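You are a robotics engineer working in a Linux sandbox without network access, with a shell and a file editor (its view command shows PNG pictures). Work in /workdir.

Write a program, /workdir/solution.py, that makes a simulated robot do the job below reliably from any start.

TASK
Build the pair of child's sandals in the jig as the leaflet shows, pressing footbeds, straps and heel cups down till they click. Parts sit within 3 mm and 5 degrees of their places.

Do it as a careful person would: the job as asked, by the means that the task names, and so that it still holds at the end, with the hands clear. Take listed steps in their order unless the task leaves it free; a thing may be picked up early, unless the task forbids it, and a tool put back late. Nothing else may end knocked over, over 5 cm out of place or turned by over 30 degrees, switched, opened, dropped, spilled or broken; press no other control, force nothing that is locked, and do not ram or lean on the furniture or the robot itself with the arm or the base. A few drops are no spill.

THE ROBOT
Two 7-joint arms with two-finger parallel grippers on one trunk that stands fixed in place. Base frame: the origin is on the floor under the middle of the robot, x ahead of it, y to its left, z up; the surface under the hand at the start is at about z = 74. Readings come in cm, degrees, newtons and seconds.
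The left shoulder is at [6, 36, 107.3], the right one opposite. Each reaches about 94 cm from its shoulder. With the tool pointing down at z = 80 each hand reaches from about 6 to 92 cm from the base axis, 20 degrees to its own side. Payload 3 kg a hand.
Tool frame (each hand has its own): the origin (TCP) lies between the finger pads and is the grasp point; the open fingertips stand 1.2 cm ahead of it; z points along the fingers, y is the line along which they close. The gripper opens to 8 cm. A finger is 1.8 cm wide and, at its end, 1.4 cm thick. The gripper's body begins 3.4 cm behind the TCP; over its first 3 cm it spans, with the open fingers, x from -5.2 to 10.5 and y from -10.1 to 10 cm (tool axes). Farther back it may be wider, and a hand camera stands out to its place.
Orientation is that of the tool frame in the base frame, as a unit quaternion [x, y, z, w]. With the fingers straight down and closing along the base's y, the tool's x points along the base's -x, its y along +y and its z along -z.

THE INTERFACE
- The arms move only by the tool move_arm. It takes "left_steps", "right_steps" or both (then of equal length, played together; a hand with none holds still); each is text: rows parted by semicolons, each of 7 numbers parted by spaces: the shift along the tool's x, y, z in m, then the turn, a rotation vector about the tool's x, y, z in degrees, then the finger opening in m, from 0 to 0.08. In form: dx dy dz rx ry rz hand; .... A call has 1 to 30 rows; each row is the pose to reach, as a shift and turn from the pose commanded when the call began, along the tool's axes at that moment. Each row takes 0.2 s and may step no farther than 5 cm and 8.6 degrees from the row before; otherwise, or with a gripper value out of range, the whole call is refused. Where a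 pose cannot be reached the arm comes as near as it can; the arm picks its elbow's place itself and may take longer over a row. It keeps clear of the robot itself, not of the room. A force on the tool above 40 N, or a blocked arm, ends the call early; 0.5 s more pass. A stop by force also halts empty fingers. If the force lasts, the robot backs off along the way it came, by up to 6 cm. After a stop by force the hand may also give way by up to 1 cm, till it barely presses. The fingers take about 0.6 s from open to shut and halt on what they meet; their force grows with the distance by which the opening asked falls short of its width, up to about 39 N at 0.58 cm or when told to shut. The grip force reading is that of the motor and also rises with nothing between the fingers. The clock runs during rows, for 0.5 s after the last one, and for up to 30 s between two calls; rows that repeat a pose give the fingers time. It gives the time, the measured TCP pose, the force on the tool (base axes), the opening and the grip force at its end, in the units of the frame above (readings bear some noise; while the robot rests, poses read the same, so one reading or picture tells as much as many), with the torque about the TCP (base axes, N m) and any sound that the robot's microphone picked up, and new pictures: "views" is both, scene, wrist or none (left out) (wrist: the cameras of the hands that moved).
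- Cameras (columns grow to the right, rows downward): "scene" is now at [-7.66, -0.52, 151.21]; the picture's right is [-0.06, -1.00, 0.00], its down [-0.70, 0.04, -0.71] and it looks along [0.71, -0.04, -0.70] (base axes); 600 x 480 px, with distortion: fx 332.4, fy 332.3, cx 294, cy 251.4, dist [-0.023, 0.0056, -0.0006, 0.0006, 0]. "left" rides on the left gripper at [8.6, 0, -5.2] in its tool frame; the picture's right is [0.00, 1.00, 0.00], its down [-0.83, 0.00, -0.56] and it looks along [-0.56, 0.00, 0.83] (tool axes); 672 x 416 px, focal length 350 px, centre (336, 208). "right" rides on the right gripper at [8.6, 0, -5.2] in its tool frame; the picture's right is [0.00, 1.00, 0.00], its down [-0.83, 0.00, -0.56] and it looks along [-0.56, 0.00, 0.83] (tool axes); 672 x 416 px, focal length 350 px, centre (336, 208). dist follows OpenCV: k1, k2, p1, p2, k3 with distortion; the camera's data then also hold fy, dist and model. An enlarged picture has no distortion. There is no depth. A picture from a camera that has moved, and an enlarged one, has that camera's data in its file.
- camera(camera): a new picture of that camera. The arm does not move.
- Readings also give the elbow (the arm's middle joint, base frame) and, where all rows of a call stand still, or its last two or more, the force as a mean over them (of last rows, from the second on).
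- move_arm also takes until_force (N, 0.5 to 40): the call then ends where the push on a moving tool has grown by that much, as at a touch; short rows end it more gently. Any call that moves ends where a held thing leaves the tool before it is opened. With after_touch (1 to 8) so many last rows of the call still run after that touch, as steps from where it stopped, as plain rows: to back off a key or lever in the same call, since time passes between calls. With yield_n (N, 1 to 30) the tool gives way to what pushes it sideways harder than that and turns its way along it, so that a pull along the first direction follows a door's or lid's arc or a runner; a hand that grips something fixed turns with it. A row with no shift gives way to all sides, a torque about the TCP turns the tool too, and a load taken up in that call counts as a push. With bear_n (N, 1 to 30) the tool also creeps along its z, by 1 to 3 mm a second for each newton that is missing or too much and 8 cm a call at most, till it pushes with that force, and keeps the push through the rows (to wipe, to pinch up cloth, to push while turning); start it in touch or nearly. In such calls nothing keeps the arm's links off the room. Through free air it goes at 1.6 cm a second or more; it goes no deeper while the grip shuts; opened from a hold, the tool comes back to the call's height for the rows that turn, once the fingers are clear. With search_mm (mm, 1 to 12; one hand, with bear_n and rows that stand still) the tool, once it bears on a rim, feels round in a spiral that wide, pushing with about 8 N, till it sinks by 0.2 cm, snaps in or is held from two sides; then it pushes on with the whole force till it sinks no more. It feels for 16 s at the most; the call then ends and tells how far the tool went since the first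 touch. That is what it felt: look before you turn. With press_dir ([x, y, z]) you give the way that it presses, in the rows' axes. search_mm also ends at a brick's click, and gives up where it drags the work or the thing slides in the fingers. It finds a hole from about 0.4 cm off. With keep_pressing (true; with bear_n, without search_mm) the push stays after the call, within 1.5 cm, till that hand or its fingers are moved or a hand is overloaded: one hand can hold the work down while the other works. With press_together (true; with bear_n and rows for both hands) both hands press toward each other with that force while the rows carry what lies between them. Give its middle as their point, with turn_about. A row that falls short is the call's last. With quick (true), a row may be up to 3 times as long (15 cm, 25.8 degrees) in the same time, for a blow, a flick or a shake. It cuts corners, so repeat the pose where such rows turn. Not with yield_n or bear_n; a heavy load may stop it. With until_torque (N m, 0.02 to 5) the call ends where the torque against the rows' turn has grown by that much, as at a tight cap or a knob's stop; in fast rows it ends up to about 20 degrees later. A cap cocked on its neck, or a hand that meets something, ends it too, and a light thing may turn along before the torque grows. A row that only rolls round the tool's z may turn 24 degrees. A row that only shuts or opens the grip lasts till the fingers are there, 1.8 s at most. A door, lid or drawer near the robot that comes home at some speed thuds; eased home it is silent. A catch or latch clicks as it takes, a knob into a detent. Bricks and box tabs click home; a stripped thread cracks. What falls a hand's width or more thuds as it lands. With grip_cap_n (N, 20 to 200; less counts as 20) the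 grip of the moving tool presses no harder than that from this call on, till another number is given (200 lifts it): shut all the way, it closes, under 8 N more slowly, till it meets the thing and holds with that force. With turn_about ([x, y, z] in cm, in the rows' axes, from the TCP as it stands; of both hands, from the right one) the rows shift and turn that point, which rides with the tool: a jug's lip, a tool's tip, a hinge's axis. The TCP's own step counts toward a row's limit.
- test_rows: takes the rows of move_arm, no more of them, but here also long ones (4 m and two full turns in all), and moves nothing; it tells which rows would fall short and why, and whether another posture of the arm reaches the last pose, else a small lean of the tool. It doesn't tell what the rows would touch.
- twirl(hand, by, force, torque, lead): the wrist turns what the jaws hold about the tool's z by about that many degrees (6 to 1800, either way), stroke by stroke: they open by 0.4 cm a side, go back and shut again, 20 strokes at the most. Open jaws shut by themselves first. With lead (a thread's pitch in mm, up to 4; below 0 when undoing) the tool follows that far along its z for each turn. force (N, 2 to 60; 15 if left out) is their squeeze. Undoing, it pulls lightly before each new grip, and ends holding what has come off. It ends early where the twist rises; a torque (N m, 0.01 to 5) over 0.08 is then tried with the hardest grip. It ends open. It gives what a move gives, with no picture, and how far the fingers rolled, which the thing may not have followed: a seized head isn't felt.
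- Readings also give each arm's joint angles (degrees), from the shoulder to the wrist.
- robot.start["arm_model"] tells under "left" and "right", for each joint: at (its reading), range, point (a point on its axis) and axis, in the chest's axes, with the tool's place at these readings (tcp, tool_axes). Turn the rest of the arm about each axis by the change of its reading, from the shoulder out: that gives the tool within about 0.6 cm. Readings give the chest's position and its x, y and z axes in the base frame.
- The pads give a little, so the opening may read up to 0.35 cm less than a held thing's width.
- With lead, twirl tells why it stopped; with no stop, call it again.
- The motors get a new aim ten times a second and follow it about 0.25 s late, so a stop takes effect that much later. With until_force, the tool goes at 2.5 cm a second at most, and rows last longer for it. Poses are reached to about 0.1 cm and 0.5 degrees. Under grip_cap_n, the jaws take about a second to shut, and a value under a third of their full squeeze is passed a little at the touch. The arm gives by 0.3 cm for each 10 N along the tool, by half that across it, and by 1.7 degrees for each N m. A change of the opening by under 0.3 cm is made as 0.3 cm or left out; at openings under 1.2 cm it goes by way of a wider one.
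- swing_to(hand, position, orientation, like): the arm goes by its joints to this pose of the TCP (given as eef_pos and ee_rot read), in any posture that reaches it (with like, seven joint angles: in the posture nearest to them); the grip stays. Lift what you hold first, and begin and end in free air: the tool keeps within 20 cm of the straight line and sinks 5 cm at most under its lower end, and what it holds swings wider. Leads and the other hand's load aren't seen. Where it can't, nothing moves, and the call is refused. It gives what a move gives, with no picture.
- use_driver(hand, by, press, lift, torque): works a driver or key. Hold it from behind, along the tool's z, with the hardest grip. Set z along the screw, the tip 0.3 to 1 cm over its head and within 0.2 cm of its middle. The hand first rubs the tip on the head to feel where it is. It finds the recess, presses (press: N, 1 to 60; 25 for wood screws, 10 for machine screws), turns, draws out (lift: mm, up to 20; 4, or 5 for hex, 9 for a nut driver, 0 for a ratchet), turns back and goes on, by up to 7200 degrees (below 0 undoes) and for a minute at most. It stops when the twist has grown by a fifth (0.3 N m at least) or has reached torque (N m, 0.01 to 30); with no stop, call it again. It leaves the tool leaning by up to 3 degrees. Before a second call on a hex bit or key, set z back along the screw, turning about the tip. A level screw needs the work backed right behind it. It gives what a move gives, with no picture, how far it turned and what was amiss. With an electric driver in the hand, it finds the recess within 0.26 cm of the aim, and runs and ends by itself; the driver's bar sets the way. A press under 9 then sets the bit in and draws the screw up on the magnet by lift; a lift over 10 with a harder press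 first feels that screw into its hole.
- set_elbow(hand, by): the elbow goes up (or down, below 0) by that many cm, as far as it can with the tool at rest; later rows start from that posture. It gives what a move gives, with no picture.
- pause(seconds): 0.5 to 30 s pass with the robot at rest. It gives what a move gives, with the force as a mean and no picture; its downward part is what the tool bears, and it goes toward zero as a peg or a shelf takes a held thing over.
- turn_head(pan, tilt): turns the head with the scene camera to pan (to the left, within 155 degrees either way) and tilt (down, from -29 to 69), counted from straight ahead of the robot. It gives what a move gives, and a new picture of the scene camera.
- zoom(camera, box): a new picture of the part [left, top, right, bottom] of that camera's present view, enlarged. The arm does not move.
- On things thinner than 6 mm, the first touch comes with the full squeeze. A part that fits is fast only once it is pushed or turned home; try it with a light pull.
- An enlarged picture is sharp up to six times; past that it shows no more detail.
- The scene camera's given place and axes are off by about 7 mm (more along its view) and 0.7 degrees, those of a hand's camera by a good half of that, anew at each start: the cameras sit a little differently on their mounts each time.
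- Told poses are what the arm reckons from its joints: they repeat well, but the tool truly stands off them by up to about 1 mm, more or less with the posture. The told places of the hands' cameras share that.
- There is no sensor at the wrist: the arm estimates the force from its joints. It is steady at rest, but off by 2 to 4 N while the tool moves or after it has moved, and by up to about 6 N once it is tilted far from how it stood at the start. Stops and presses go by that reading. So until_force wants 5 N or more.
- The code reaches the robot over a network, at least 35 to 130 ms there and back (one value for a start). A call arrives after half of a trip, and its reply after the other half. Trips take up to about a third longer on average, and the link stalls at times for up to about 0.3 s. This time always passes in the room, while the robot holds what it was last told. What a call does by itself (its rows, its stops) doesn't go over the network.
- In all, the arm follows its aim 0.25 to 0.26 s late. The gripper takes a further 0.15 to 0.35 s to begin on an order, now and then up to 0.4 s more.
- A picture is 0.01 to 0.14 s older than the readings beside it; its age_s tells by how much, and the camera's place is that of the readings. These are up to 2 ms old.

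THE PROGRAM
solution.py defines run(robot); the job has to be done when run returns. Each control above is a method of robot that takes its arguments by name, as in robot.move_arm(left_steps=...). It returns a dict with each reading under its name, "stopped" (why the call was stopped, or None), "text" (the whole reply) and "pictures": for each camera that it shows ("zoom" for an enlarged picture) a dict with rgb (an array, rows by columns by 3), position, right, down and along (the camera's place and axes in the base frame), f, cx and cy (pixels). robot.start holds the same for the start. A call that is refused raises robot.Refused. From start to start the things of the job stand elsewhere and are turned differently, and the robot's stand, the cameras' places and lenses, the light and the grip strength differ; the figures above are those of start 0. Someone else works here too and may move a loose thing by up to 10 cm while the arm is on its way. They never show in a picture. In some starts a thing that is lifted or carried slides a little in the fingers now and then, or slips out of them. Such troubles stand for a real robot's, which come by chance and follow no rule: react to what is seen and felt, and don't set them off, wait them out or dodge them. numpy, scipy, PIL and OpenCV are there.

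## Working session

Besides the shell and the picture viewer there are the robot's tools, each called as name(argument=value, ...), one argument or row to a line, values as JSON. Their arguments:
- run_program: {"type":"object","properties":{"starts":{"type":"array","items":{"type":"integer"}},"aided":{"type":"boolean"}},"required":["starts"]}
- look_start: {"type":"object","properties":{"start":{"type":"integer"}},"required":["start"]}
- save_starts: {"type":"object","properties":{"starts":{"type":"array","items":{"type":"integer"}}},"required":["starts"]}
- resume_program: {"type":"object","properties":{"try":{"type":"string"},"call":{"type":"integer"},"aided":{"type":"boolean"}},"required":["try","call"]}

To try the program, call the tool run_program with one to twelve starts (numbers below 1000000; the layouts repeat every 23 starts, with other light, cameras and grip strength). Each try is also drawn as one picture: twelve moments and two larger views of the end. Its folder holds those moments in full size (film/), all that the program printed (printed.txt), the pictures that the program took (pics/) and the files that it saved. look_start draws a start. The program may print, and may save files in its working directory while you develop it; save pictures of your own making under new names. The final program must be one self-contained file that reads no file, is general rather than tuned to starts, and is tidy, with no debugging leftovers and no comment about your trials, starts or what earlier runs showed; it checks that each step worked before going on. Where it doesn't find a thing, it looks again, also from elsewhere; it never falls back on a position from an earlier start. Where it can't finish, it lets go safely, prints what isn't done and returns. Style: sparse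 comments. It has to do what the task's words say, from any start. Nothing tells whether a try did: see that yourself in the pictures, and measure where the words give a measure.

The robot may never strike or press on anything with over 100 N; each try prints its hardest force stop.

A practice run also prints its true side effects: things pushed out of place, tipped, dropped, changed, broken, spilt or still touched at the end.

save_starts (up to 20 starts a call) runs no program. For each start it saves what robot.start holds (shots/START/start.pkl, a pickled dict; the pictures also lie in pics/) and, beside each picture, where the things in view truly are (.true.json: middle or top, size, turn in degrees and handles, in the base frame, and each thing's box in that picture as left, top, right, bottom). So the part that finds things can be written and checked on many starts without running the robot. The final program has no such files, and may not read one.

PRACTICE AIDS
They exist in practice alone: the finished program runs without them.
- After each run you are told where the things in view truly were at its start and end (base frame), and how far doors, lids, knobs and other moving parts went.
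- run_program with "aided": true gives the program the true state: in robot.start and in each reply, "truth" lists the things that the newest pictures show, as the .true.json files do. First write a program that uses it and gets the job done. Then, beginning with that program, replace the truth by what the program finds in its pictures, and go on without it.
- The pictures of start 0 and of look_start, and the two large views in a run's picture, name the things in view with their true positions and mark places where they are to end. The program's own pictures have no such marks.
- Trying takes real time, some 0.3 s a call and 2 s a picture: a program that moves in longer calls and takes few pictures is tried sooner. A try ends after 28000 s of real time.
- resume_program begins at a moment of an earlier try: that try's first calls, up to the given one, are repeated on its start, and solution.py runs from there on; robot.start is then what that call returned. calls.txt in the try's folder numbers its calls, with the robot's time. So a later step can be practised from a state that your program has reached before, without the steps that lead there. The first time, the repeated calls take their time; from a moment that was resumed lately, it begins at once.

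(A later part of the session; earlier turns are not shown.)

```bash
cd /workdir && sed -n 1,620p solution.py
```

```text
"""Builds a pair of sandals in their jig. Lengths are in cm, angles in degrees, poses 4 x 4."""
from collections import Counter, namedtuple
from contextlib import suppress
from copy import copy
from itertools import product

import cv2
import numpy as np
from numpy.linalg import inv, norm
from scipy.interpolate import CubicSpline
from scipy.ndimage import gaussian_filter1d
from scipy.optimize import least_squares
from scipy.spatial.distance import cdist
from scipy.spatial.transform import Rotation


class Trouble(Exception):
    """A step did not work."""


# ---------------------------------------------------------------- poses

def frame(x=0.0, y=0.0, z=0.0, yaw=0.0):
    c, s = np.cos(np.radians(yaw)), np.sin(np.radians(yaw))
    return np.array([[c, -s, 0, x], [s, c, 0, y], [0, 0, 1, z], [0, 0, 0, 1]])


def twist(six):
    pose = frame(*six[:3])
    pose[:3, :3] = cv2.Rodrigues(np.radians(np.array(six[3:], float)))[0]
    return pose


def untwist(pose):
    return np.r_[pose[:3, 3], Rotation.from_matrix(pose[:3, :3]).as_rotvec(degrees=True)]


def pitch(angle):
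    return twist([0, 0, 0, 0, angle, 0])


def apply(pose, points):
    return points @ pose[:3, :3].T + pose[:3, 3]


def raised(pose, by):
    return frame(z=by) @ pose


def heading(pose):
    return np.degrees(np.arctan2(pose[1, 0], pose[0, 0]))


def slant(pose):
    return np.degrees(np.arccos(np.clip(pose[2, 2], -1, 1)))


def upright(pose, z):
    return frame(*pose[:2, 3], z, heading(pose))


def wrap(angle, middle=0.0):
    return (angle - middle + 180) % 360 - 180 + middle


def apart(a, b):
    """Distance and angle between two poses."""
    six = untwist(inv(a) @ b)
    return norm(six[:3]), norm(six[3:])


TABLE = 74.0
DOWN = np.diag([-1.0, 1, -1, 1])


def tool_pose(place, yaw=0.0, tilt=0.0, spin=0.0):
    """Fingers down, leaning ahead by tilt; a spin of 180 puts the camera on the far side."""
    return frame(*place, yaw) @ pitch(-tilt) @ frame(yaw=spin) @ DOWN


def lean_and_spin(tool):
    axis = np.cross([0, 0, -1], tool[:3, 2])
    lean = axis / (norm(axis) + 1e-12) * np.degrees(np.arctan2(norm(axis), -tool[2, 2]))
    return lean, heading(twist([0, 0, 0, *-lean]) @ tool @ DOWN)


# ---------------------------------------------------------------- shapes
# A shape is a union of convex pieces, x toward the toe, z up from its foot.

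class Shape:
    """The pieces show its colour; the extras only take up room."""

    def __init__(self, name, colour, pieces, faces=(), lines=(), turns=(0,), extras=()):
        self.name, self.colour, self.pieces = name, colour, list(pieces)
        self.faces, self.lines = faces, lines
        self.turns = [frame(yaw=turn) for turn in turns]
        self.solid = self.pieces + list(extras)
        self.points = np.vstack(self.solid)
        self.middle = (np.vstack(self.pieces).min(0) + np.vstack(self.pieces).max(0)) / 2
        self.radius = norm(self.points - self.middle, axis=1).max()
        self.height = self.points[:, 2].max()
        self.flat = self.height < self.radius / 4

    def above(self, z):
        """What shows of it when it is sunk that deep."""
        pieces = [np.maximum(piece, [-np.inf, -np.inf, z]) for piece in self.pieces if piece[:, 2].max() > z - 0.05]
        return Shape(self.name, self.colour, pieces, self.faces)


def level(flat, z):
    return np.c_[flat, np.full(len(flat), z)]


def disc(x, y, radius, z, count=32):
    turn = np.arange(count) * 2 * np.pi / count
    return level(np.c_[x + radius * np.cos(turn), y + radius * np.sin(turn)], z)


def oblong(x, y, length, width, z):
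    return level(np.array([[-1, -1], [1, -1], [1, 1], [-1, 1]]) * [length / 2, width / 2] + [x, y], z)


def block(xs, ys, zs):
    return np.array(list(product(xs, ys, zs)), float)


def post(x, y, *rings):
    return np.vstack([disc(x, y, radius, z, 12 if radius < 0.5 else 32) for radius, z in rings])


LEFT_SOLE = [
    (8.03, -0.07), (7.79, 0.99), (7.18, 1.9), (6.22, 2.6), (4.88, 3.05), (3.19, 3.23), (1.47, 3.2),
    (-0.36, 3.05), (-2.29, 2.86), (-4.13, 2.77), (-5.91, 2.62), (-6.86, 2.33), (-7.61, 1.7),
    (-7.98, 0.95), (-8.08, -0.27), (-7.9, -1.19), (-7.29, -2.02), (-6.4, -2.48), (-4.97, -2.66),
    (-3.26, -2.69), (-1.41, -2.79), (0.37, -2.98), (2.15, -3.15), (3.85, -3.14), (5.56, -2.99),
    (6.67, -2.6), (7.44, -1.98), (7.92, -1.04)]
PINS = [(7.23, 2.6), (7.44, -2.75), (3.6, 3.67), (3.57, -3.64), (-5.95, 3.12), (-5.92, -3.1), (-8.57, 0)]
BOARD, OUTSOLE, POCKET, FOOTBED, TAB = 0.8, 1.0, 0.4, 1.2, 0.84
SLOT = FOOTBED - TAB
HEEL, CUP, INSTEP, TOE, SPACING = -5.2, -5.3, -0.6, 3.6, 5.2


def sole_outline(side, inset=0.0):
    """Anticlockwise from the toe; side is 1 for the left foot and -1 for the right."""
    knots = np.array(LEFT_SOLE + LEFT_SOLE[:1])
    curve = CubicSpline(np.arange(len(knots)), knots, bc_type="periodic")
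    at = side * np.arange(112) / 4
    along = curve(at, 1) / norm(curve(at, 1), axis=1, keepdims=True)
    return (curve(at) + inset * along[:, ::-1] * [-1, 1]) * [1, side]


def sole_slices(side, *rings):
    stack = np.stack([level(sole_outline(side, inset), z) for z, inset in rings], 1)
    cuts = [0, 22, 25, 28, 31, 34, 37, 40, 56]
    return [stack[np.r_[a:b + 1, -b:1 - a]].reshape(-1, 3) for a, b in zip(cuts, cuts[1:])]


def outsole_shape(side, foot):
    peg = post(6.3, 0, (0.35, OUTSOLE), (0.3, 1.6))
    return Shape(foot + " outsole", "white", sole_slices(side, (OUTSOLE - 0.02, 0), (OUTSOLE, 0)),
                 [disc(HEEL, 0, 1.335, OUTSOLE)[::-1]], extras=sole_slices(side, (0, 0), (OUTSOLE, 0)) + [peg])


def footbed_shape(side, foot):
    holes = [disc(HEEL, 0, 1.035, FOOTBED), oblong(-7.45, 0, 0.37, 1.07, FOOTBED)]
    for x, y, length in (TOE, 2.5, 1.67), (INSTEP, 2.255, 1.67), (CUP, 2.1, 0.87):
        holes += [oblong(x, sign * y, length, 0.37, FOOTBED) for sign in (1, -1)]
    return Shape(foot + " footbed", "yellow", sole_slices(side, (0, 0), (1.07, 0), (FOOTBED, 0.13)),
                 [hole[::-1] for hole in holes])


def tab(x, y, length, yaw=0):
    rings = [oblong(0, 0, length - 0.15, 0.09, 0)] + [oblong(0, 0, length, 0.305, z) for z in (0.19, TAB)]
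    return apply(frame(x, y, 0, yaw), np.vstack(rings))


def arch(half, rise, leg, power, width):
    """A rounded band over a superellipse that rises in z from z = 0, on two straight legs."""
    turn = np.linspace(0, np.pi, 17)
    path = np.c_[half * np.sign(np.cos(turn)) * abs(np.cos(turn)) ** (2 / power),
                 rise * abs(np.sin(turn)) ** (2 / power)]
    path = np.vstack([[half, -leg], path, [-half, -leg]])
    out = np.gradient(path, axis=0)[:, ::-1] * [1, -1]
    out[:2], out[-2:] = [1, 0], [-1, 0]
    out /= norm(out, axis=1, keepdims=True)
    section = np.vstack([block((width / 2 - a, a - width / 2), (b, -b), (0,))
                         for a, b in ((0, 0.03), (0.035, 0.11), (0.12, 0.146))])
    rings = [np.c_[section[:, 0], at + section[:, 1:2] * normal] for at, normal in zip(path, out)]
    return [np.vstack(pair) for pair in zip(rings, rings[1:])]


def strap_shape(name, colour, span, rise, top, extras=()):
    band = [piece + [0, 0, top - rise] for piece in arch(span - 0.035, rise, top - rise - TAB, 2.28, 2.29)]
    return Shape(name, colour, band + [tab(0, y, 1.6) for y in (span, -span)], turns=(0, 180), extras=extras)


def cup_shape():
    wall = [apply(frame(0.035, 0, (3.4 + TAB) / 2) @ pitch(-90), piece)
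            for piece in arch(2.095, 2.19, 0.66, 2.17, 3.4 - TAB)]
    return Shape("heel cup", "purple", wall + [tab(0, 2.1, 0.8), tab(0, -2.1, 0.8), tab(-2.15, 0, 1.0, 90)])


def jig_shape():
    corners = [disc(x, y, 0.8, z, 16) for x in (9.35, -9.38) for y in (9.77, -9.77) for z in (-0.03, -BOARD)]
    lines = [level(sole_outline(side, 0.065) + [0, side * SPACING], 0) for side in (1, -1)]
    pins = [post(x, side * (y + SPACING), (0.4, 0), (0.4, 0.5), (0.25, 0.8)) for side in (1, -1) for x, y in PINS]
    return Shape("jig", "wood", [np.vstack(corners)], lines=lines, extras=pins)


JIG = jig_shape()
FEET = {1: "left", -1: "right"}
OUTSOLES = {side: outsole_shape(side, foot) for side, foot in FEET.items()}
FOOTBEDS = {side: footbed_shape(side, foot) for side, foot in FEET.items()}
PAD = Shape("heel pad", "blue", [post(0, 0, (1.19, 0), (1.3, 0.11), (1.3, 0.37)),
                                 post(0, 0, (1.0, 0.37), (1.0, 1.35), (0.82, 1.6))], turns=range(0, 360, 15))
TOE_STRAP = strap_shape("toe strap", "pink", 2.5, 2.19, 3.41, [post(0, 0, (0.95, 3.4), (0.95, 3.75))])
INSTEP_STRAP = strap_shape("instep strap", "teal", 2.255, 3.1, 4.61)
STRAPS = (TOE_STRAP, INSTEP_STRAP)
HEEL_CUP = cup_shape()
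LEAFLET = Shape("leaflet", "white",
                [block((z / 2, 19.3 - z / 5), (-21, 21), (z, z + 0.5)) for z in np.arange(0, 26.5, 0.5)])

# One step of the leaflet: its part for each foot, the step whose part takes it, its seat on that
# part, how deep it goes in, where and with what opening it is pressed if it clicks, how high
# above its foot the fingertips hold it and where along it they may do so.
Step = namedtuple("Step", "shapes base seat depth presses tips stations")
ALONG_SOLE = (-1.5, -2.5, -3.5, -4.5, -5.5, -0.5, 0.5, 1.5, 2.5, 3.5, 4.5)
ACROSS_BAND = (0, 0.35, -0.35)
SOLE, BED = 0, 2


def both(shape):
    return dict.fromkeys(FEET, shape)


STEPS = [
    Step(OUTSOLES, None, frame(), 0.8, (), (0.22, 0.58), ALONG_SOLE),
    Step(both(PAD), SOLE, frame(HEEL, 0, OUTSOLE - POCKET), POCKET, (), (0.62, 0.85, -0.3, -1.2), ACROSS_BAND),
    Step(FOOTBEDS, SOLE, frame(0, 0, OUTSOLE), FOOTBED, ((0, 0), (-2.5, 0), (3, 0)), (0.25, 0.65), ALONG_SOLE),
    Step(both(TOE_STRAP), BED, frame(TOE, 0, SLOT), TAB, ((0, 0),), (1.1, 1.45, 1.8, 0.6), ACROSS_BAND),
    Step(both(INSTEP_STRAP), BED, frame(INSTEP, 0, SLOT), TAB, ((0, 0),), (1.05, 1.4, 2.0, 2.65), ACROSS_BAND),
    Step(both(HEEL_CUP), BED, frame(CUP, 0, SLOT), TAB, ((-0.7, 2.6),), (1.5, 1.9, 1.1, 0.6), (-0.3, 0.1, -0.8)),
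]
KINDS = [list(dict.fromkeys(step.shapes.values())) for step in STEPS]


def title(index, side):
    return "the %s %s" % (FEET[side], STEPS[index].shapes[side].name.split(FEET[side] + " ")[-1])


class Thing:
    def __init__(self, shape, pose, quality=1.0):
        self.shape, self.pose, self.quality = shape, pose, quality

    @property
    def middle(self):
        return apply(self.pose, self.shape.middle)

    @property
    def points(self):
        return apply(self.pose, self.shape.points)

    @property
    def solid(self):
        return [apply(self.pose, piece) for piece in self.shape.solid]


class Load(Thing):
    """A part in the fingers, with its pose in the tool frame and the width of foam that gives between them."""

    def __init__(self, shape, pose, width, source):
        super().__init__(shape, pose)
        self.width, self.source, self.bias = width, source, 0.0

    def squeeze(self, arm):
        return min(1.0, (arm.width + 0.06) / self.width + self.bias) if self.width else 1.0


# ---------------------------------------------------------------- the gripper, in its tool frame

CAMERA = np.array([[0, -0.827, -0.562, 8.6], [1, 0, 0, 0], [0, -0.562, 0.827, -5.28], [0, 0, 0, 1]])


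def fingers(opening):
    tip = block((-0.9, 0.9), (0, 1.4), (-0.6, 1.2))
    shank = np.vstack([block((-1, 1), (0.7, 1.5), (-0.6,)), block((-1.1, 1.1), (1.0, 2.7), (-2.6, -3.4))])
    return [(piece + [0, opening / 2, 0]) * [1, sign, 1] for piece in (tip, shank) for sign in (1, -1)]


def finger_points(opening, closed):
    ys = np.linspace(closed / 2, opening / 2 + 1.4, 7)
    half = np.vstack([block(np.linspace(-0.9, 0.9, 5), ys, (1.2, -0.6)),
                      block((-1.1, 0, 1.1), (opening / 2 + 2.1,), (-1.5,)),
                      block((-1.1, 0, 1.1), (opening / 2 + 2.7,), (-2.5,))])
    return np.vstack([half, half * [1, -1, 1]])


BODY = np.vstack([block((-2.3, 0, 2.3), np.linspace(-10, 10, 15), (-3.4,)),
                  block((-3.2, 3.2), np.linspace(-10.3, 10.3, 9), (-6.5, -10)),
                  block((-5.2, -3.6), (-1.7, 0, 1.7), (-4.7, -8.5)),
                  *[block((x,), (-1.7, 0, 1.7), (z,)) for x, z in ((9.6, -4.4), (7.6, -5.8), (11, -6.5), (5, -8))],
                  *[disc(0, 0, 6, z, 12) for z in (-13, -20, -28)]])
HAND = np.vstack([finger_points(8, 0), BODY])
PALM = [block((-2.6, 2.6), (-10.3, 10.3), (-3.4, -10)), block((5, 11), (-1.7, 1.7), (-4.4, -8))]


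def hidden(points, eye):
    """The share of the points that the palm hides from the eye."""
    rays = points + np.linspace(0, 1, 60)[:, None, None] * (eye - points)
    return np.any([((rays > box.min(0)) & (rays < box.max(0))).all(2) for box in PALM], axis=(0, 1)).mean()


def grips(step, shape):
    """Ways to hold a part by its sides: cost, the tool's pose on it, its width there and whether the hold is firm."""
    ways = []
    for station, (rank, tip) in product(step.stations, enumerate(step.tips)):
        near = shape.points[abs(shape.points[:, 0] - station) < (0.9 if shape.flat else 1.6)]
        cost = 8 * abs(station - step.stations[0]) / shape.radius + (14 if shape.flat else 1.5) * rank ** 2
        for tilt, spin in product(range(-50, 51, 5) if shape.flat else range(-180, 180, 5), (0, 180)):
            span = near[(near[:, 2] > tip - 0.2) | (abs(tilt) > 80), 1]
            lift = 0.9 * (abs(np.cos(np.radians(tilt))) + abs(np.sin(np.radians(tilt))))
            centre = (station, (span.max() + span.min()) / 2, tip + lift)
            ways.append((cost, tool_pose(centre, 0, tilt, spin) @ frame(z=-0.3), np.ptp(span),
                         shape not in STRAPS or tip < 1.2))
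    return [np.array(column) for column in zip(*ways)]


def pinches(shape):
    """Ways to hold a strap or cup by its wall."""
    ways = []
    for piece in shape.pieces:
        if piece[:, 2].min() > TAB / 2:
            along, _, normal = np.linalg.svd(piece - piece.mean(0))[2]
            wall = frame(*piece.mean(0))
            wall[:3, :3] = np.stack([along, normal, np.cross(along, normal)], 1)
            for tilt, spin, (cost, short) in product(range(0, 360, 15), (0, 180), ((0, 0.9), (2, 1.4))):
                ways.append((cost, wall @ tool_pose((0, 0, 0), 0, tilt, spin) @ frame(z=-short), WALL_ROOM, False))
    return [np.array(column) for column in zip(*ways)]


WALL_ROOM = 1.7
GRIPS = {shape: grips(step, shape) for step, shapes in zip(STEPS, KINDS) for shape in shapes}
PINCHES = {shape: pinches(shape) for shape in (*STRAPS, HEEL_CUP)}


def lean_cost(down):
    """The cost of a tool whose fingers point down by that share."""
    lean = np.degrees(np.arccos(np.clip(down, -1, 1)))
    return np.where(lean < 62, (lean / 14) ** 2, np.inf)


def turn_cost(source, poses):
    cosine = ((poses[:, :3, :3] * source[:3, :3]).sum((1, 2)) - 1) / 2
    return (np.degrees(np.arccos(np.clip(cosine, -1, 1))) / 80) ** 3


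# ---------------------------------------------------------------- seeing

# Log red/green and log blue/green of each material, counted from neutral grey.
COLOURS = {"white": (0.0, 0.0), "table": (-0.15, 0.15), "blue": (-0.72, 0.35), "teal": (-0.68, 0.0),
           "pink": (0.27, 0.03), "purple": (0.16, 0.37), "yellow": (0.05, -0.38), "wood": (0.27, -0.48)}
# The mix of red, green and blue in which a sole's top stands out most.
CONTRAST = {"white": (0, 0.5, 0.5), "yellow": (1, 0.5, -0.5)}
OUTLINE, FACE, LINE = range(3)
Fit = namedtuple("Fit", "pose quality support information squeeze")


def chroma(rgb):
    logs = np.log(rgb + 6)
    return np.stack([logs[..., 0] - logs[..., 1], logs[..., 2] - logs[..., 1]], -1)


def colour_cast(rgb):
    """The camera's tint, judged by the table top."""
    smooth = cv2.blur(rgb.astype(np.float32), (5, 5))[::3, ::3]
    hues = chroma(smooth[smooth[..., 1] > 40]) - COLOURS["table"]
    cast = np.zeros(2)
    for radius in 0.16, 0.1, 0.06, 0.04:
        near = hues[norm(hues - cast, axis=1) < radius]
        if len(near) > 50:
            cast = np.median(near, axis=0)
    return cast


def fill(canvas, corners, value=1):
    hull = cv2.convexHull(np.clip(corners, -2e4, 2e4).astype(np.float32))
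    cv2.fillConvexPoly(canvas, np.round(hull * 16).astype(np.int32), value, shift=4)


def grown(mask, pixels):
    size = 2 * max(1, int(round(pixels))) + 1
    return cv2.dilate(mask, cv2.getStructuringElement(cv2.MORPH_ELLIPSE, (size, size)))


def lookup(image, uv, outside=0):
    col, row = np.round(uv).astype(int).T
    inside = (col >= 0) & (col < image.shape[1]) & (row >= 0) & (row < image.shape[0])
    return np.where(inside, image[row * inside, col * inside], outside)


class Shot:
    """A picture of a hand's camera."""

    def __init__(self, picture, arm):
        self.rgb = picture["rgb"].astype(np.float32)
        self.f, self.centre = picture["f"], np.array([picture["cx"], picture["cy"]])
        self.told = frame(*picture["position"])
        axes = np.stack([picture["right"], picture["down"], picture["along"]], 1)
        self.told[:3, :3] = Rotation.from_matrix(axes).as_matrix()
        self.camera = self.told @ arm.mount
        self.view = inv(self.camera)
        self.cast = arm.cast
        self.blind = self.cover([apply(arm.pose, piece) for piece in fingers(arm.width)], 0.016 * self.f)
        self.classes, self.backdrop = {}, 0

    def project(self, points):
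        seen = apply(self.view, points)
        return self.centre + self.f * seen[..., :2] / np.maximum(seen[..., 2:], 0.5)

    def scale(self, point):
        return self.f / max(apply(self.view, point)[2], 1)

    def ray(self, uv):
        return self.camera[:3, :3] @ [*(uv - self.centre) / self.f, 1]

    def ground(self, uv, z):
        ray = self.ray(uv)
        return self.camera[:3, 3] + ray * (z - self.camera[2, 3]) / min(ray[2], -0.05)

    def cover(self, pieces, margin=0):
        mask = np.zeros(self.rgb.shape[:2], np.uint8)
        for piece in pieces:
            if apply(self.view, piece)[:, 2].max() > 1:
                fill(mask, self.project(piece))
        return grown(mask, margin) if margin else mask

    def without(self, things):
        """The same picture with these things blanked out."""
        shot = copy(self)
        shot.blind = self.blind | self.cover([piece for thing in things for piece in thing.solid], 4)
        return shot

    def likeness(self, rgb):
        hue = chroma(rgb) - self.cast.astype(np.float32)
        weights = {}
        for name, pure in COLOURS.items():
            pure = np.float32(pure)
            share = np.clip(hue @ pure / (pure @ pure + 1e-9), 0.62, 1.6)
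            weights[name] = np.exp(-((hue - share[..., None] * pure) ** 2).sum(-1) / 0.006) + 1e-30
        total = sum(weights.values())
        weights["white"] *= rgb[..., 1] > 70
        return {name: weight / total for name, weight in weights.items()}

    def mask(self, colour):
        if not self.classes:
            self.classes.update(self.likeness(cv2.GaussianBlur(self.rgb, (0, 0), 0.9)))
        return np.uint8((self.classes[colour] > 0.5) & (self.blind == 0))

    def blobs(self, shape, z):
        """Patches of the shape's colour over the table, largest first, with their places at that height."""
        _, labels, stats, middles = cv2.connectedComponentsWithStats(
            cv2.morphologyEx(self.mask(shape.colour), cv2.MORPH_CLOSE, np.ones((3, 3))))
        for label in np.argsort(-stats[1:, 4])[:6] + 1:
            spot = self.ground(middles[label], z)
            area = (self.scale(spot) * shape.radius) ** 2
            if 0.12 * area < stats[label, 4] < 9 * area and 45 < spot[0] < 105 and -70 < spot[1] < 60:
                blob = np.uint8(labels == label)
                ring = (grown(blob, min(15, self.scale(spot))) > blob) & (self.blind == 0)
                ground = self.backdrop | self.mask("table") | self.mask("wood") | self.mask("yellow")
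                if ground[ring].sum() > 0.3 * ring.sum():
                    yield blob, spot

    def edges(self, shape, pose, spacing):
        """Points on the shape's visible edges, with their outward normals in the picture and their kind."""
        canvas = np.zeros(2 * np.array(self.rgb.shape[:2]), np.uint8)
        loops = [(face, FACE) for face in shape.faces] + [(line, LINE) for line in shape.lines]
        for piece in shape.pieces:
            uv = self.project(apply(pose, piece))
            loops.append((piece[cv2.convexHull(uv.astype(np.float32), returnPoints=False)[:, 0]], OUTLINE))
            fill(canvas, 2 * uv + 0.5)
        rows = [np.zeros((0, 6))]
        for loop, kind in loops:
            uv = self.project(apply(pose, loop))
            run = np.roll(uv, -1, 0) - uv
            length = norm(run, axis=1) + 1e-9
            marks = np.r_[0, np.cumsum(length)]
            at = np.arange(spacing / 2, marks[-1], max(spacing, marks[-1] / 600))
            i = np.searchsorted(marks, at) - 1
            part = ((at - marks[i]) / length[i])[:, None]
            normal = run[i, ::-1] / length[i, None] * ([1, -1] if kind == OUTLINE else [-1, 1])
            points = loop[i] + (np.roll(loop, -1, 0)[i] - loop[i]) * part
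            rows.append(np.c_[points, normal, np.full(len(i), kind)])
        points, normal, kind = np.split(np.vstack(rows), [3, 5], axis=1)
        uv, kind = self.project(apply(pose, points)), kind[:, 0]
        keep = (lookup(self.blind, uv + 3 * normal, 1) == 0) & (lookup(self.blind, uv - 3 * normal, 1) == 0)
        for out in 1.2, 3.5:
            keep &= (kind != OUTLINE) | (lookup(canvas, 2 * (uv + out * normal) + 0.5) == 0)
        return points[keep], normal[keep], kind[keep]

    def search(self, shape, uv, normal, kind, reach, scale):
        """How far along each normal the edge lies in the picture, and whether there is one."""
        step = 0.5 if reach < 8 else 1.0
        count = int(reach / step) + 1
        offsets = np.arange(-count - 8, count + 9) * step
        spots = (uv[:, None] + normal[:, None] * offsets[:, None]).astype(np.float32)
        side = (normal[:, None, ::-1] * [1, -1]).astype(np.float32)
        strip = sum(cv2.remap(self.rgb, spots + k * side, None, cv2.INTER_LINEAR,
                              borderMode=cv2.BORDER_REPLICATE) for k in (-1, 0, 1)) / 3
        slope = gaussian_filter1d(strip, 0.8 / step, axis=1, order=1) / step
        like = gaussian_filter1d(self.likeness(strip)[shape.colour], 0.7 / step, axis=1)
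        span = int(2 / step)
        # Gloss hides the colour, so very near its expected place any edge counts.
        gate = np.clip(np.roll(like, span, 1) - np.roll(like, -span, 1), 0.27 * (reach < 0.1 * scale), 1)
        score = gate * np.sqrt(norm(slope, axis=2) + (reach > 6) * 3) / 0.6
        if shape.faces:
            top = (kind == FACE) | (shape.colour == "white")
            score[top] = -(slope @ np.float32(CONTRAST[shape.colour]))[top] / 1.5
        if shape.lines:
            ridge = gaussian_filter1d(np.log(strip[..., 0] + 10), 1 / step, axis=1, order=2) / step ** 2
            score[kind == LINE] = ridge[kind == LINE] / 0.02
        score, offsets = score[:, 8:-8], offsets[8:-8]
        best = (score * (1 - 0.3 * abs(offsets) / offsets[-1]))[:, 1:-1].argmax(1) + 1
        before, peak, after = (score[np.arange(len(best)), best + k] for k in (-1, 0, 1))
        shift = 0.5 * (before - after) / np.minimum(before - 2 * peak + after, -1e-6)
        return offsets[best] + step * np.clip(shift, -1.5, 1.5), (peak > 1) & (abs(shift) < 2)

    def measure(self, shape, poses, reach, stage):
        """One row for each edge point of the first pose, in units of the picture's noise.

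        A row holds the point's slopes toward the other poses, its offset to the edge in the
        picture, whether that was found, the offset that counts as a hit and its length of edge.
        """
        scale = self.scale(apply(poses[0], shape.middle))
        spacing, window = np.clip(0.1 * scale, 1.5, 5), 2.5 * max(1, reach * scale / 2.5) ** stage
        points, normal, kind = self.edges(shape, poses[0], spacing)
        if not len(points):
            return np.zeros((0, len(poses) + 3))
        uv = self.project(apply(poses[0], points))
        offset, found = self.search(shape, uv, normal, kind, window, scale)
        found &= (kind != FACE) | (window < max(2.6, 0.3 * scale))
        slopes = [((self.project(apply(pose, points)) - uv) * normal).sum(1) / 1e-3 for pose in poses[1:]]
        noise = max(0.4, 0.012 * scale)
        return np.c_[np.transpose([*slopes, offset]) / noise, found,
                     np.tile([max(0.7, 0.035 * scale) / noise, spacing / scale], (len(uv), 1))]

    def match(self, shape, blob, z, turns):
        """Poses with the middle at that height, best those whose silhouette covers the blob and little else."""
        rows, cols = np.nonzero(blob)
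        spot = self.ground(np.array([cols.mean(), rows.mean()]), z)
        scale = self.scale(spot)
        shrink = min(1, 32 / (shape.radius * scale))
        half = int(1.4 * shape.radius * scale * shrink) + 4
        votes = cv2.resize(np.float32(blob * 2.0 - 1) * (self.blind == 0), None, fx=shrink, fy=shrink,
                           interpolation=cv2.INTER_AREA)
        votes = np.pad(votes, half)
        left, top = int(cols.min() * shrink), int(rows.min() * shrink)
        votes = votes[top:int(rows.max() * shrink) + 2 * half + 2, left:int(cols.max() * shrink) + 2 * half + 2]
        cuts = np.cumsum([len(piece) for piece in shape.pieces])[:-1]

        def attempt(spot, turn):
            pose = frame(*spot) @ turn @ frame(*-shape.middle)
            uv = (self.project(apply(pose, np.vstack(shape.pieces))) - self.project(spot)) * shrink + half
            inside = np.zeros((2 * half + 1, 2 * half + 1), np.uint8)
            for corners in np.split(uv, cuts):
                fill(inside, corners)
            kernel = np.float32(2 * inside) - grown(inside, 3)
            _, score, _, at = cv2.minMaxLoc(cv2.matchTemplate(votes, kernel / abs(kernel).sum(), cv2.TM_CCORR))
            there = self.ground((np.add(at, (left, top)) + 0.5) / shrink - 0.5, z)
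            return score, frame(*there - spot) @ pose, there, turn

        rough = sorted((attempt(spot, turn) for turn in turns), key=lambda tried: -tried[0])
        return sorted((attempt(*tried[2:])[:2] for tried in rough[:8]), key=lambda tried: -tried[0])

    def framed(self, thing):
        return lookup(np.ones_like(self.blind), self.project(thing.points)).mean()

    def shows(self, thing):
        """The share of the thing's silhouette that has its colour; None where much is out of sight."""
        inside = self.cover([apply(thing.pose, piece) for piece in thing.shape.pieces]) > 0
        free = inside & (self.blind == 0)
        if self.framed(thing) < 0.7 or free.sum() <= 0.7 * inside.sum():
            return None
        return self.mask(thing.shape.colour)[free].mean()

    def detect(self, shapes, floor):
        """All things of these shapes, which look alike, that stand upright on the floor."""
        shape, things = shapes[0], []
        turns = [frame(yaw=yaw) for yaw in np.arange(0, 360 / len(shape.turns), 7.5 if shape.flat else 15)]
        for blob, _ in self.blobs(shape, floor + shape.middle[2]):
            size = blob.sum()
            for _ in range(2):
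                score, pose = self.match(shape, blob, floor + shape.middle[2], turns)[0]
                if score < 0.3:
                    break
                fits = [Thing(s, *fit([self], s, pose, (1, 1, 0.15, 0.2, 0.2, 15), 0.8)[:2]) for s in shapes]
                thing = max(fits, key=lambda t: t.quality)
                thing.pose = upright(thing.pose, floor)
                if thing.quality > (0.65 if shape.flat else 0.5) and self.framed(thing) > (0.5 if shape.flat else 0.75):
                    things.append(thing)
                blob[self.cover(thing.solid, 3) > 0] = 0
                if blob.sum() < 0.3 * size:
                    break
        return things


def fit(shots, shape, pose, spread, reach, pivot=None, squeeze=(1.0, 1e-4)):
    """Moves the shape onto its edges in the pictures, which may lie as far off as the reach.

    spread is the leeway of its six freedoms in the pivot's axes; squeeze is its scale along
    the pivot's y, with the leeway of that.
    """
    pivot = pose if pivot is None else pivot
    state, prior = np.zeros(7), np.diag(np.array([*spread, squeeze[1]], float) ** -2)

    def drawn(state):
        return pivot @ twist(state[:6]) @ np.diag([1, squeeze[0] + state[6], 1, 1]) @ inv(pivot) @ pose

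    for stage in np.linspace(1, 0, 5):
        poses = [drawn(state + step) for step in np.vstack([np.zeros(7), 1e-3 * np.eye(7)])]
        parts = [shot.measure(shape, poses, max(reach, 0.25) if len(shots) > 1 else reach,
```

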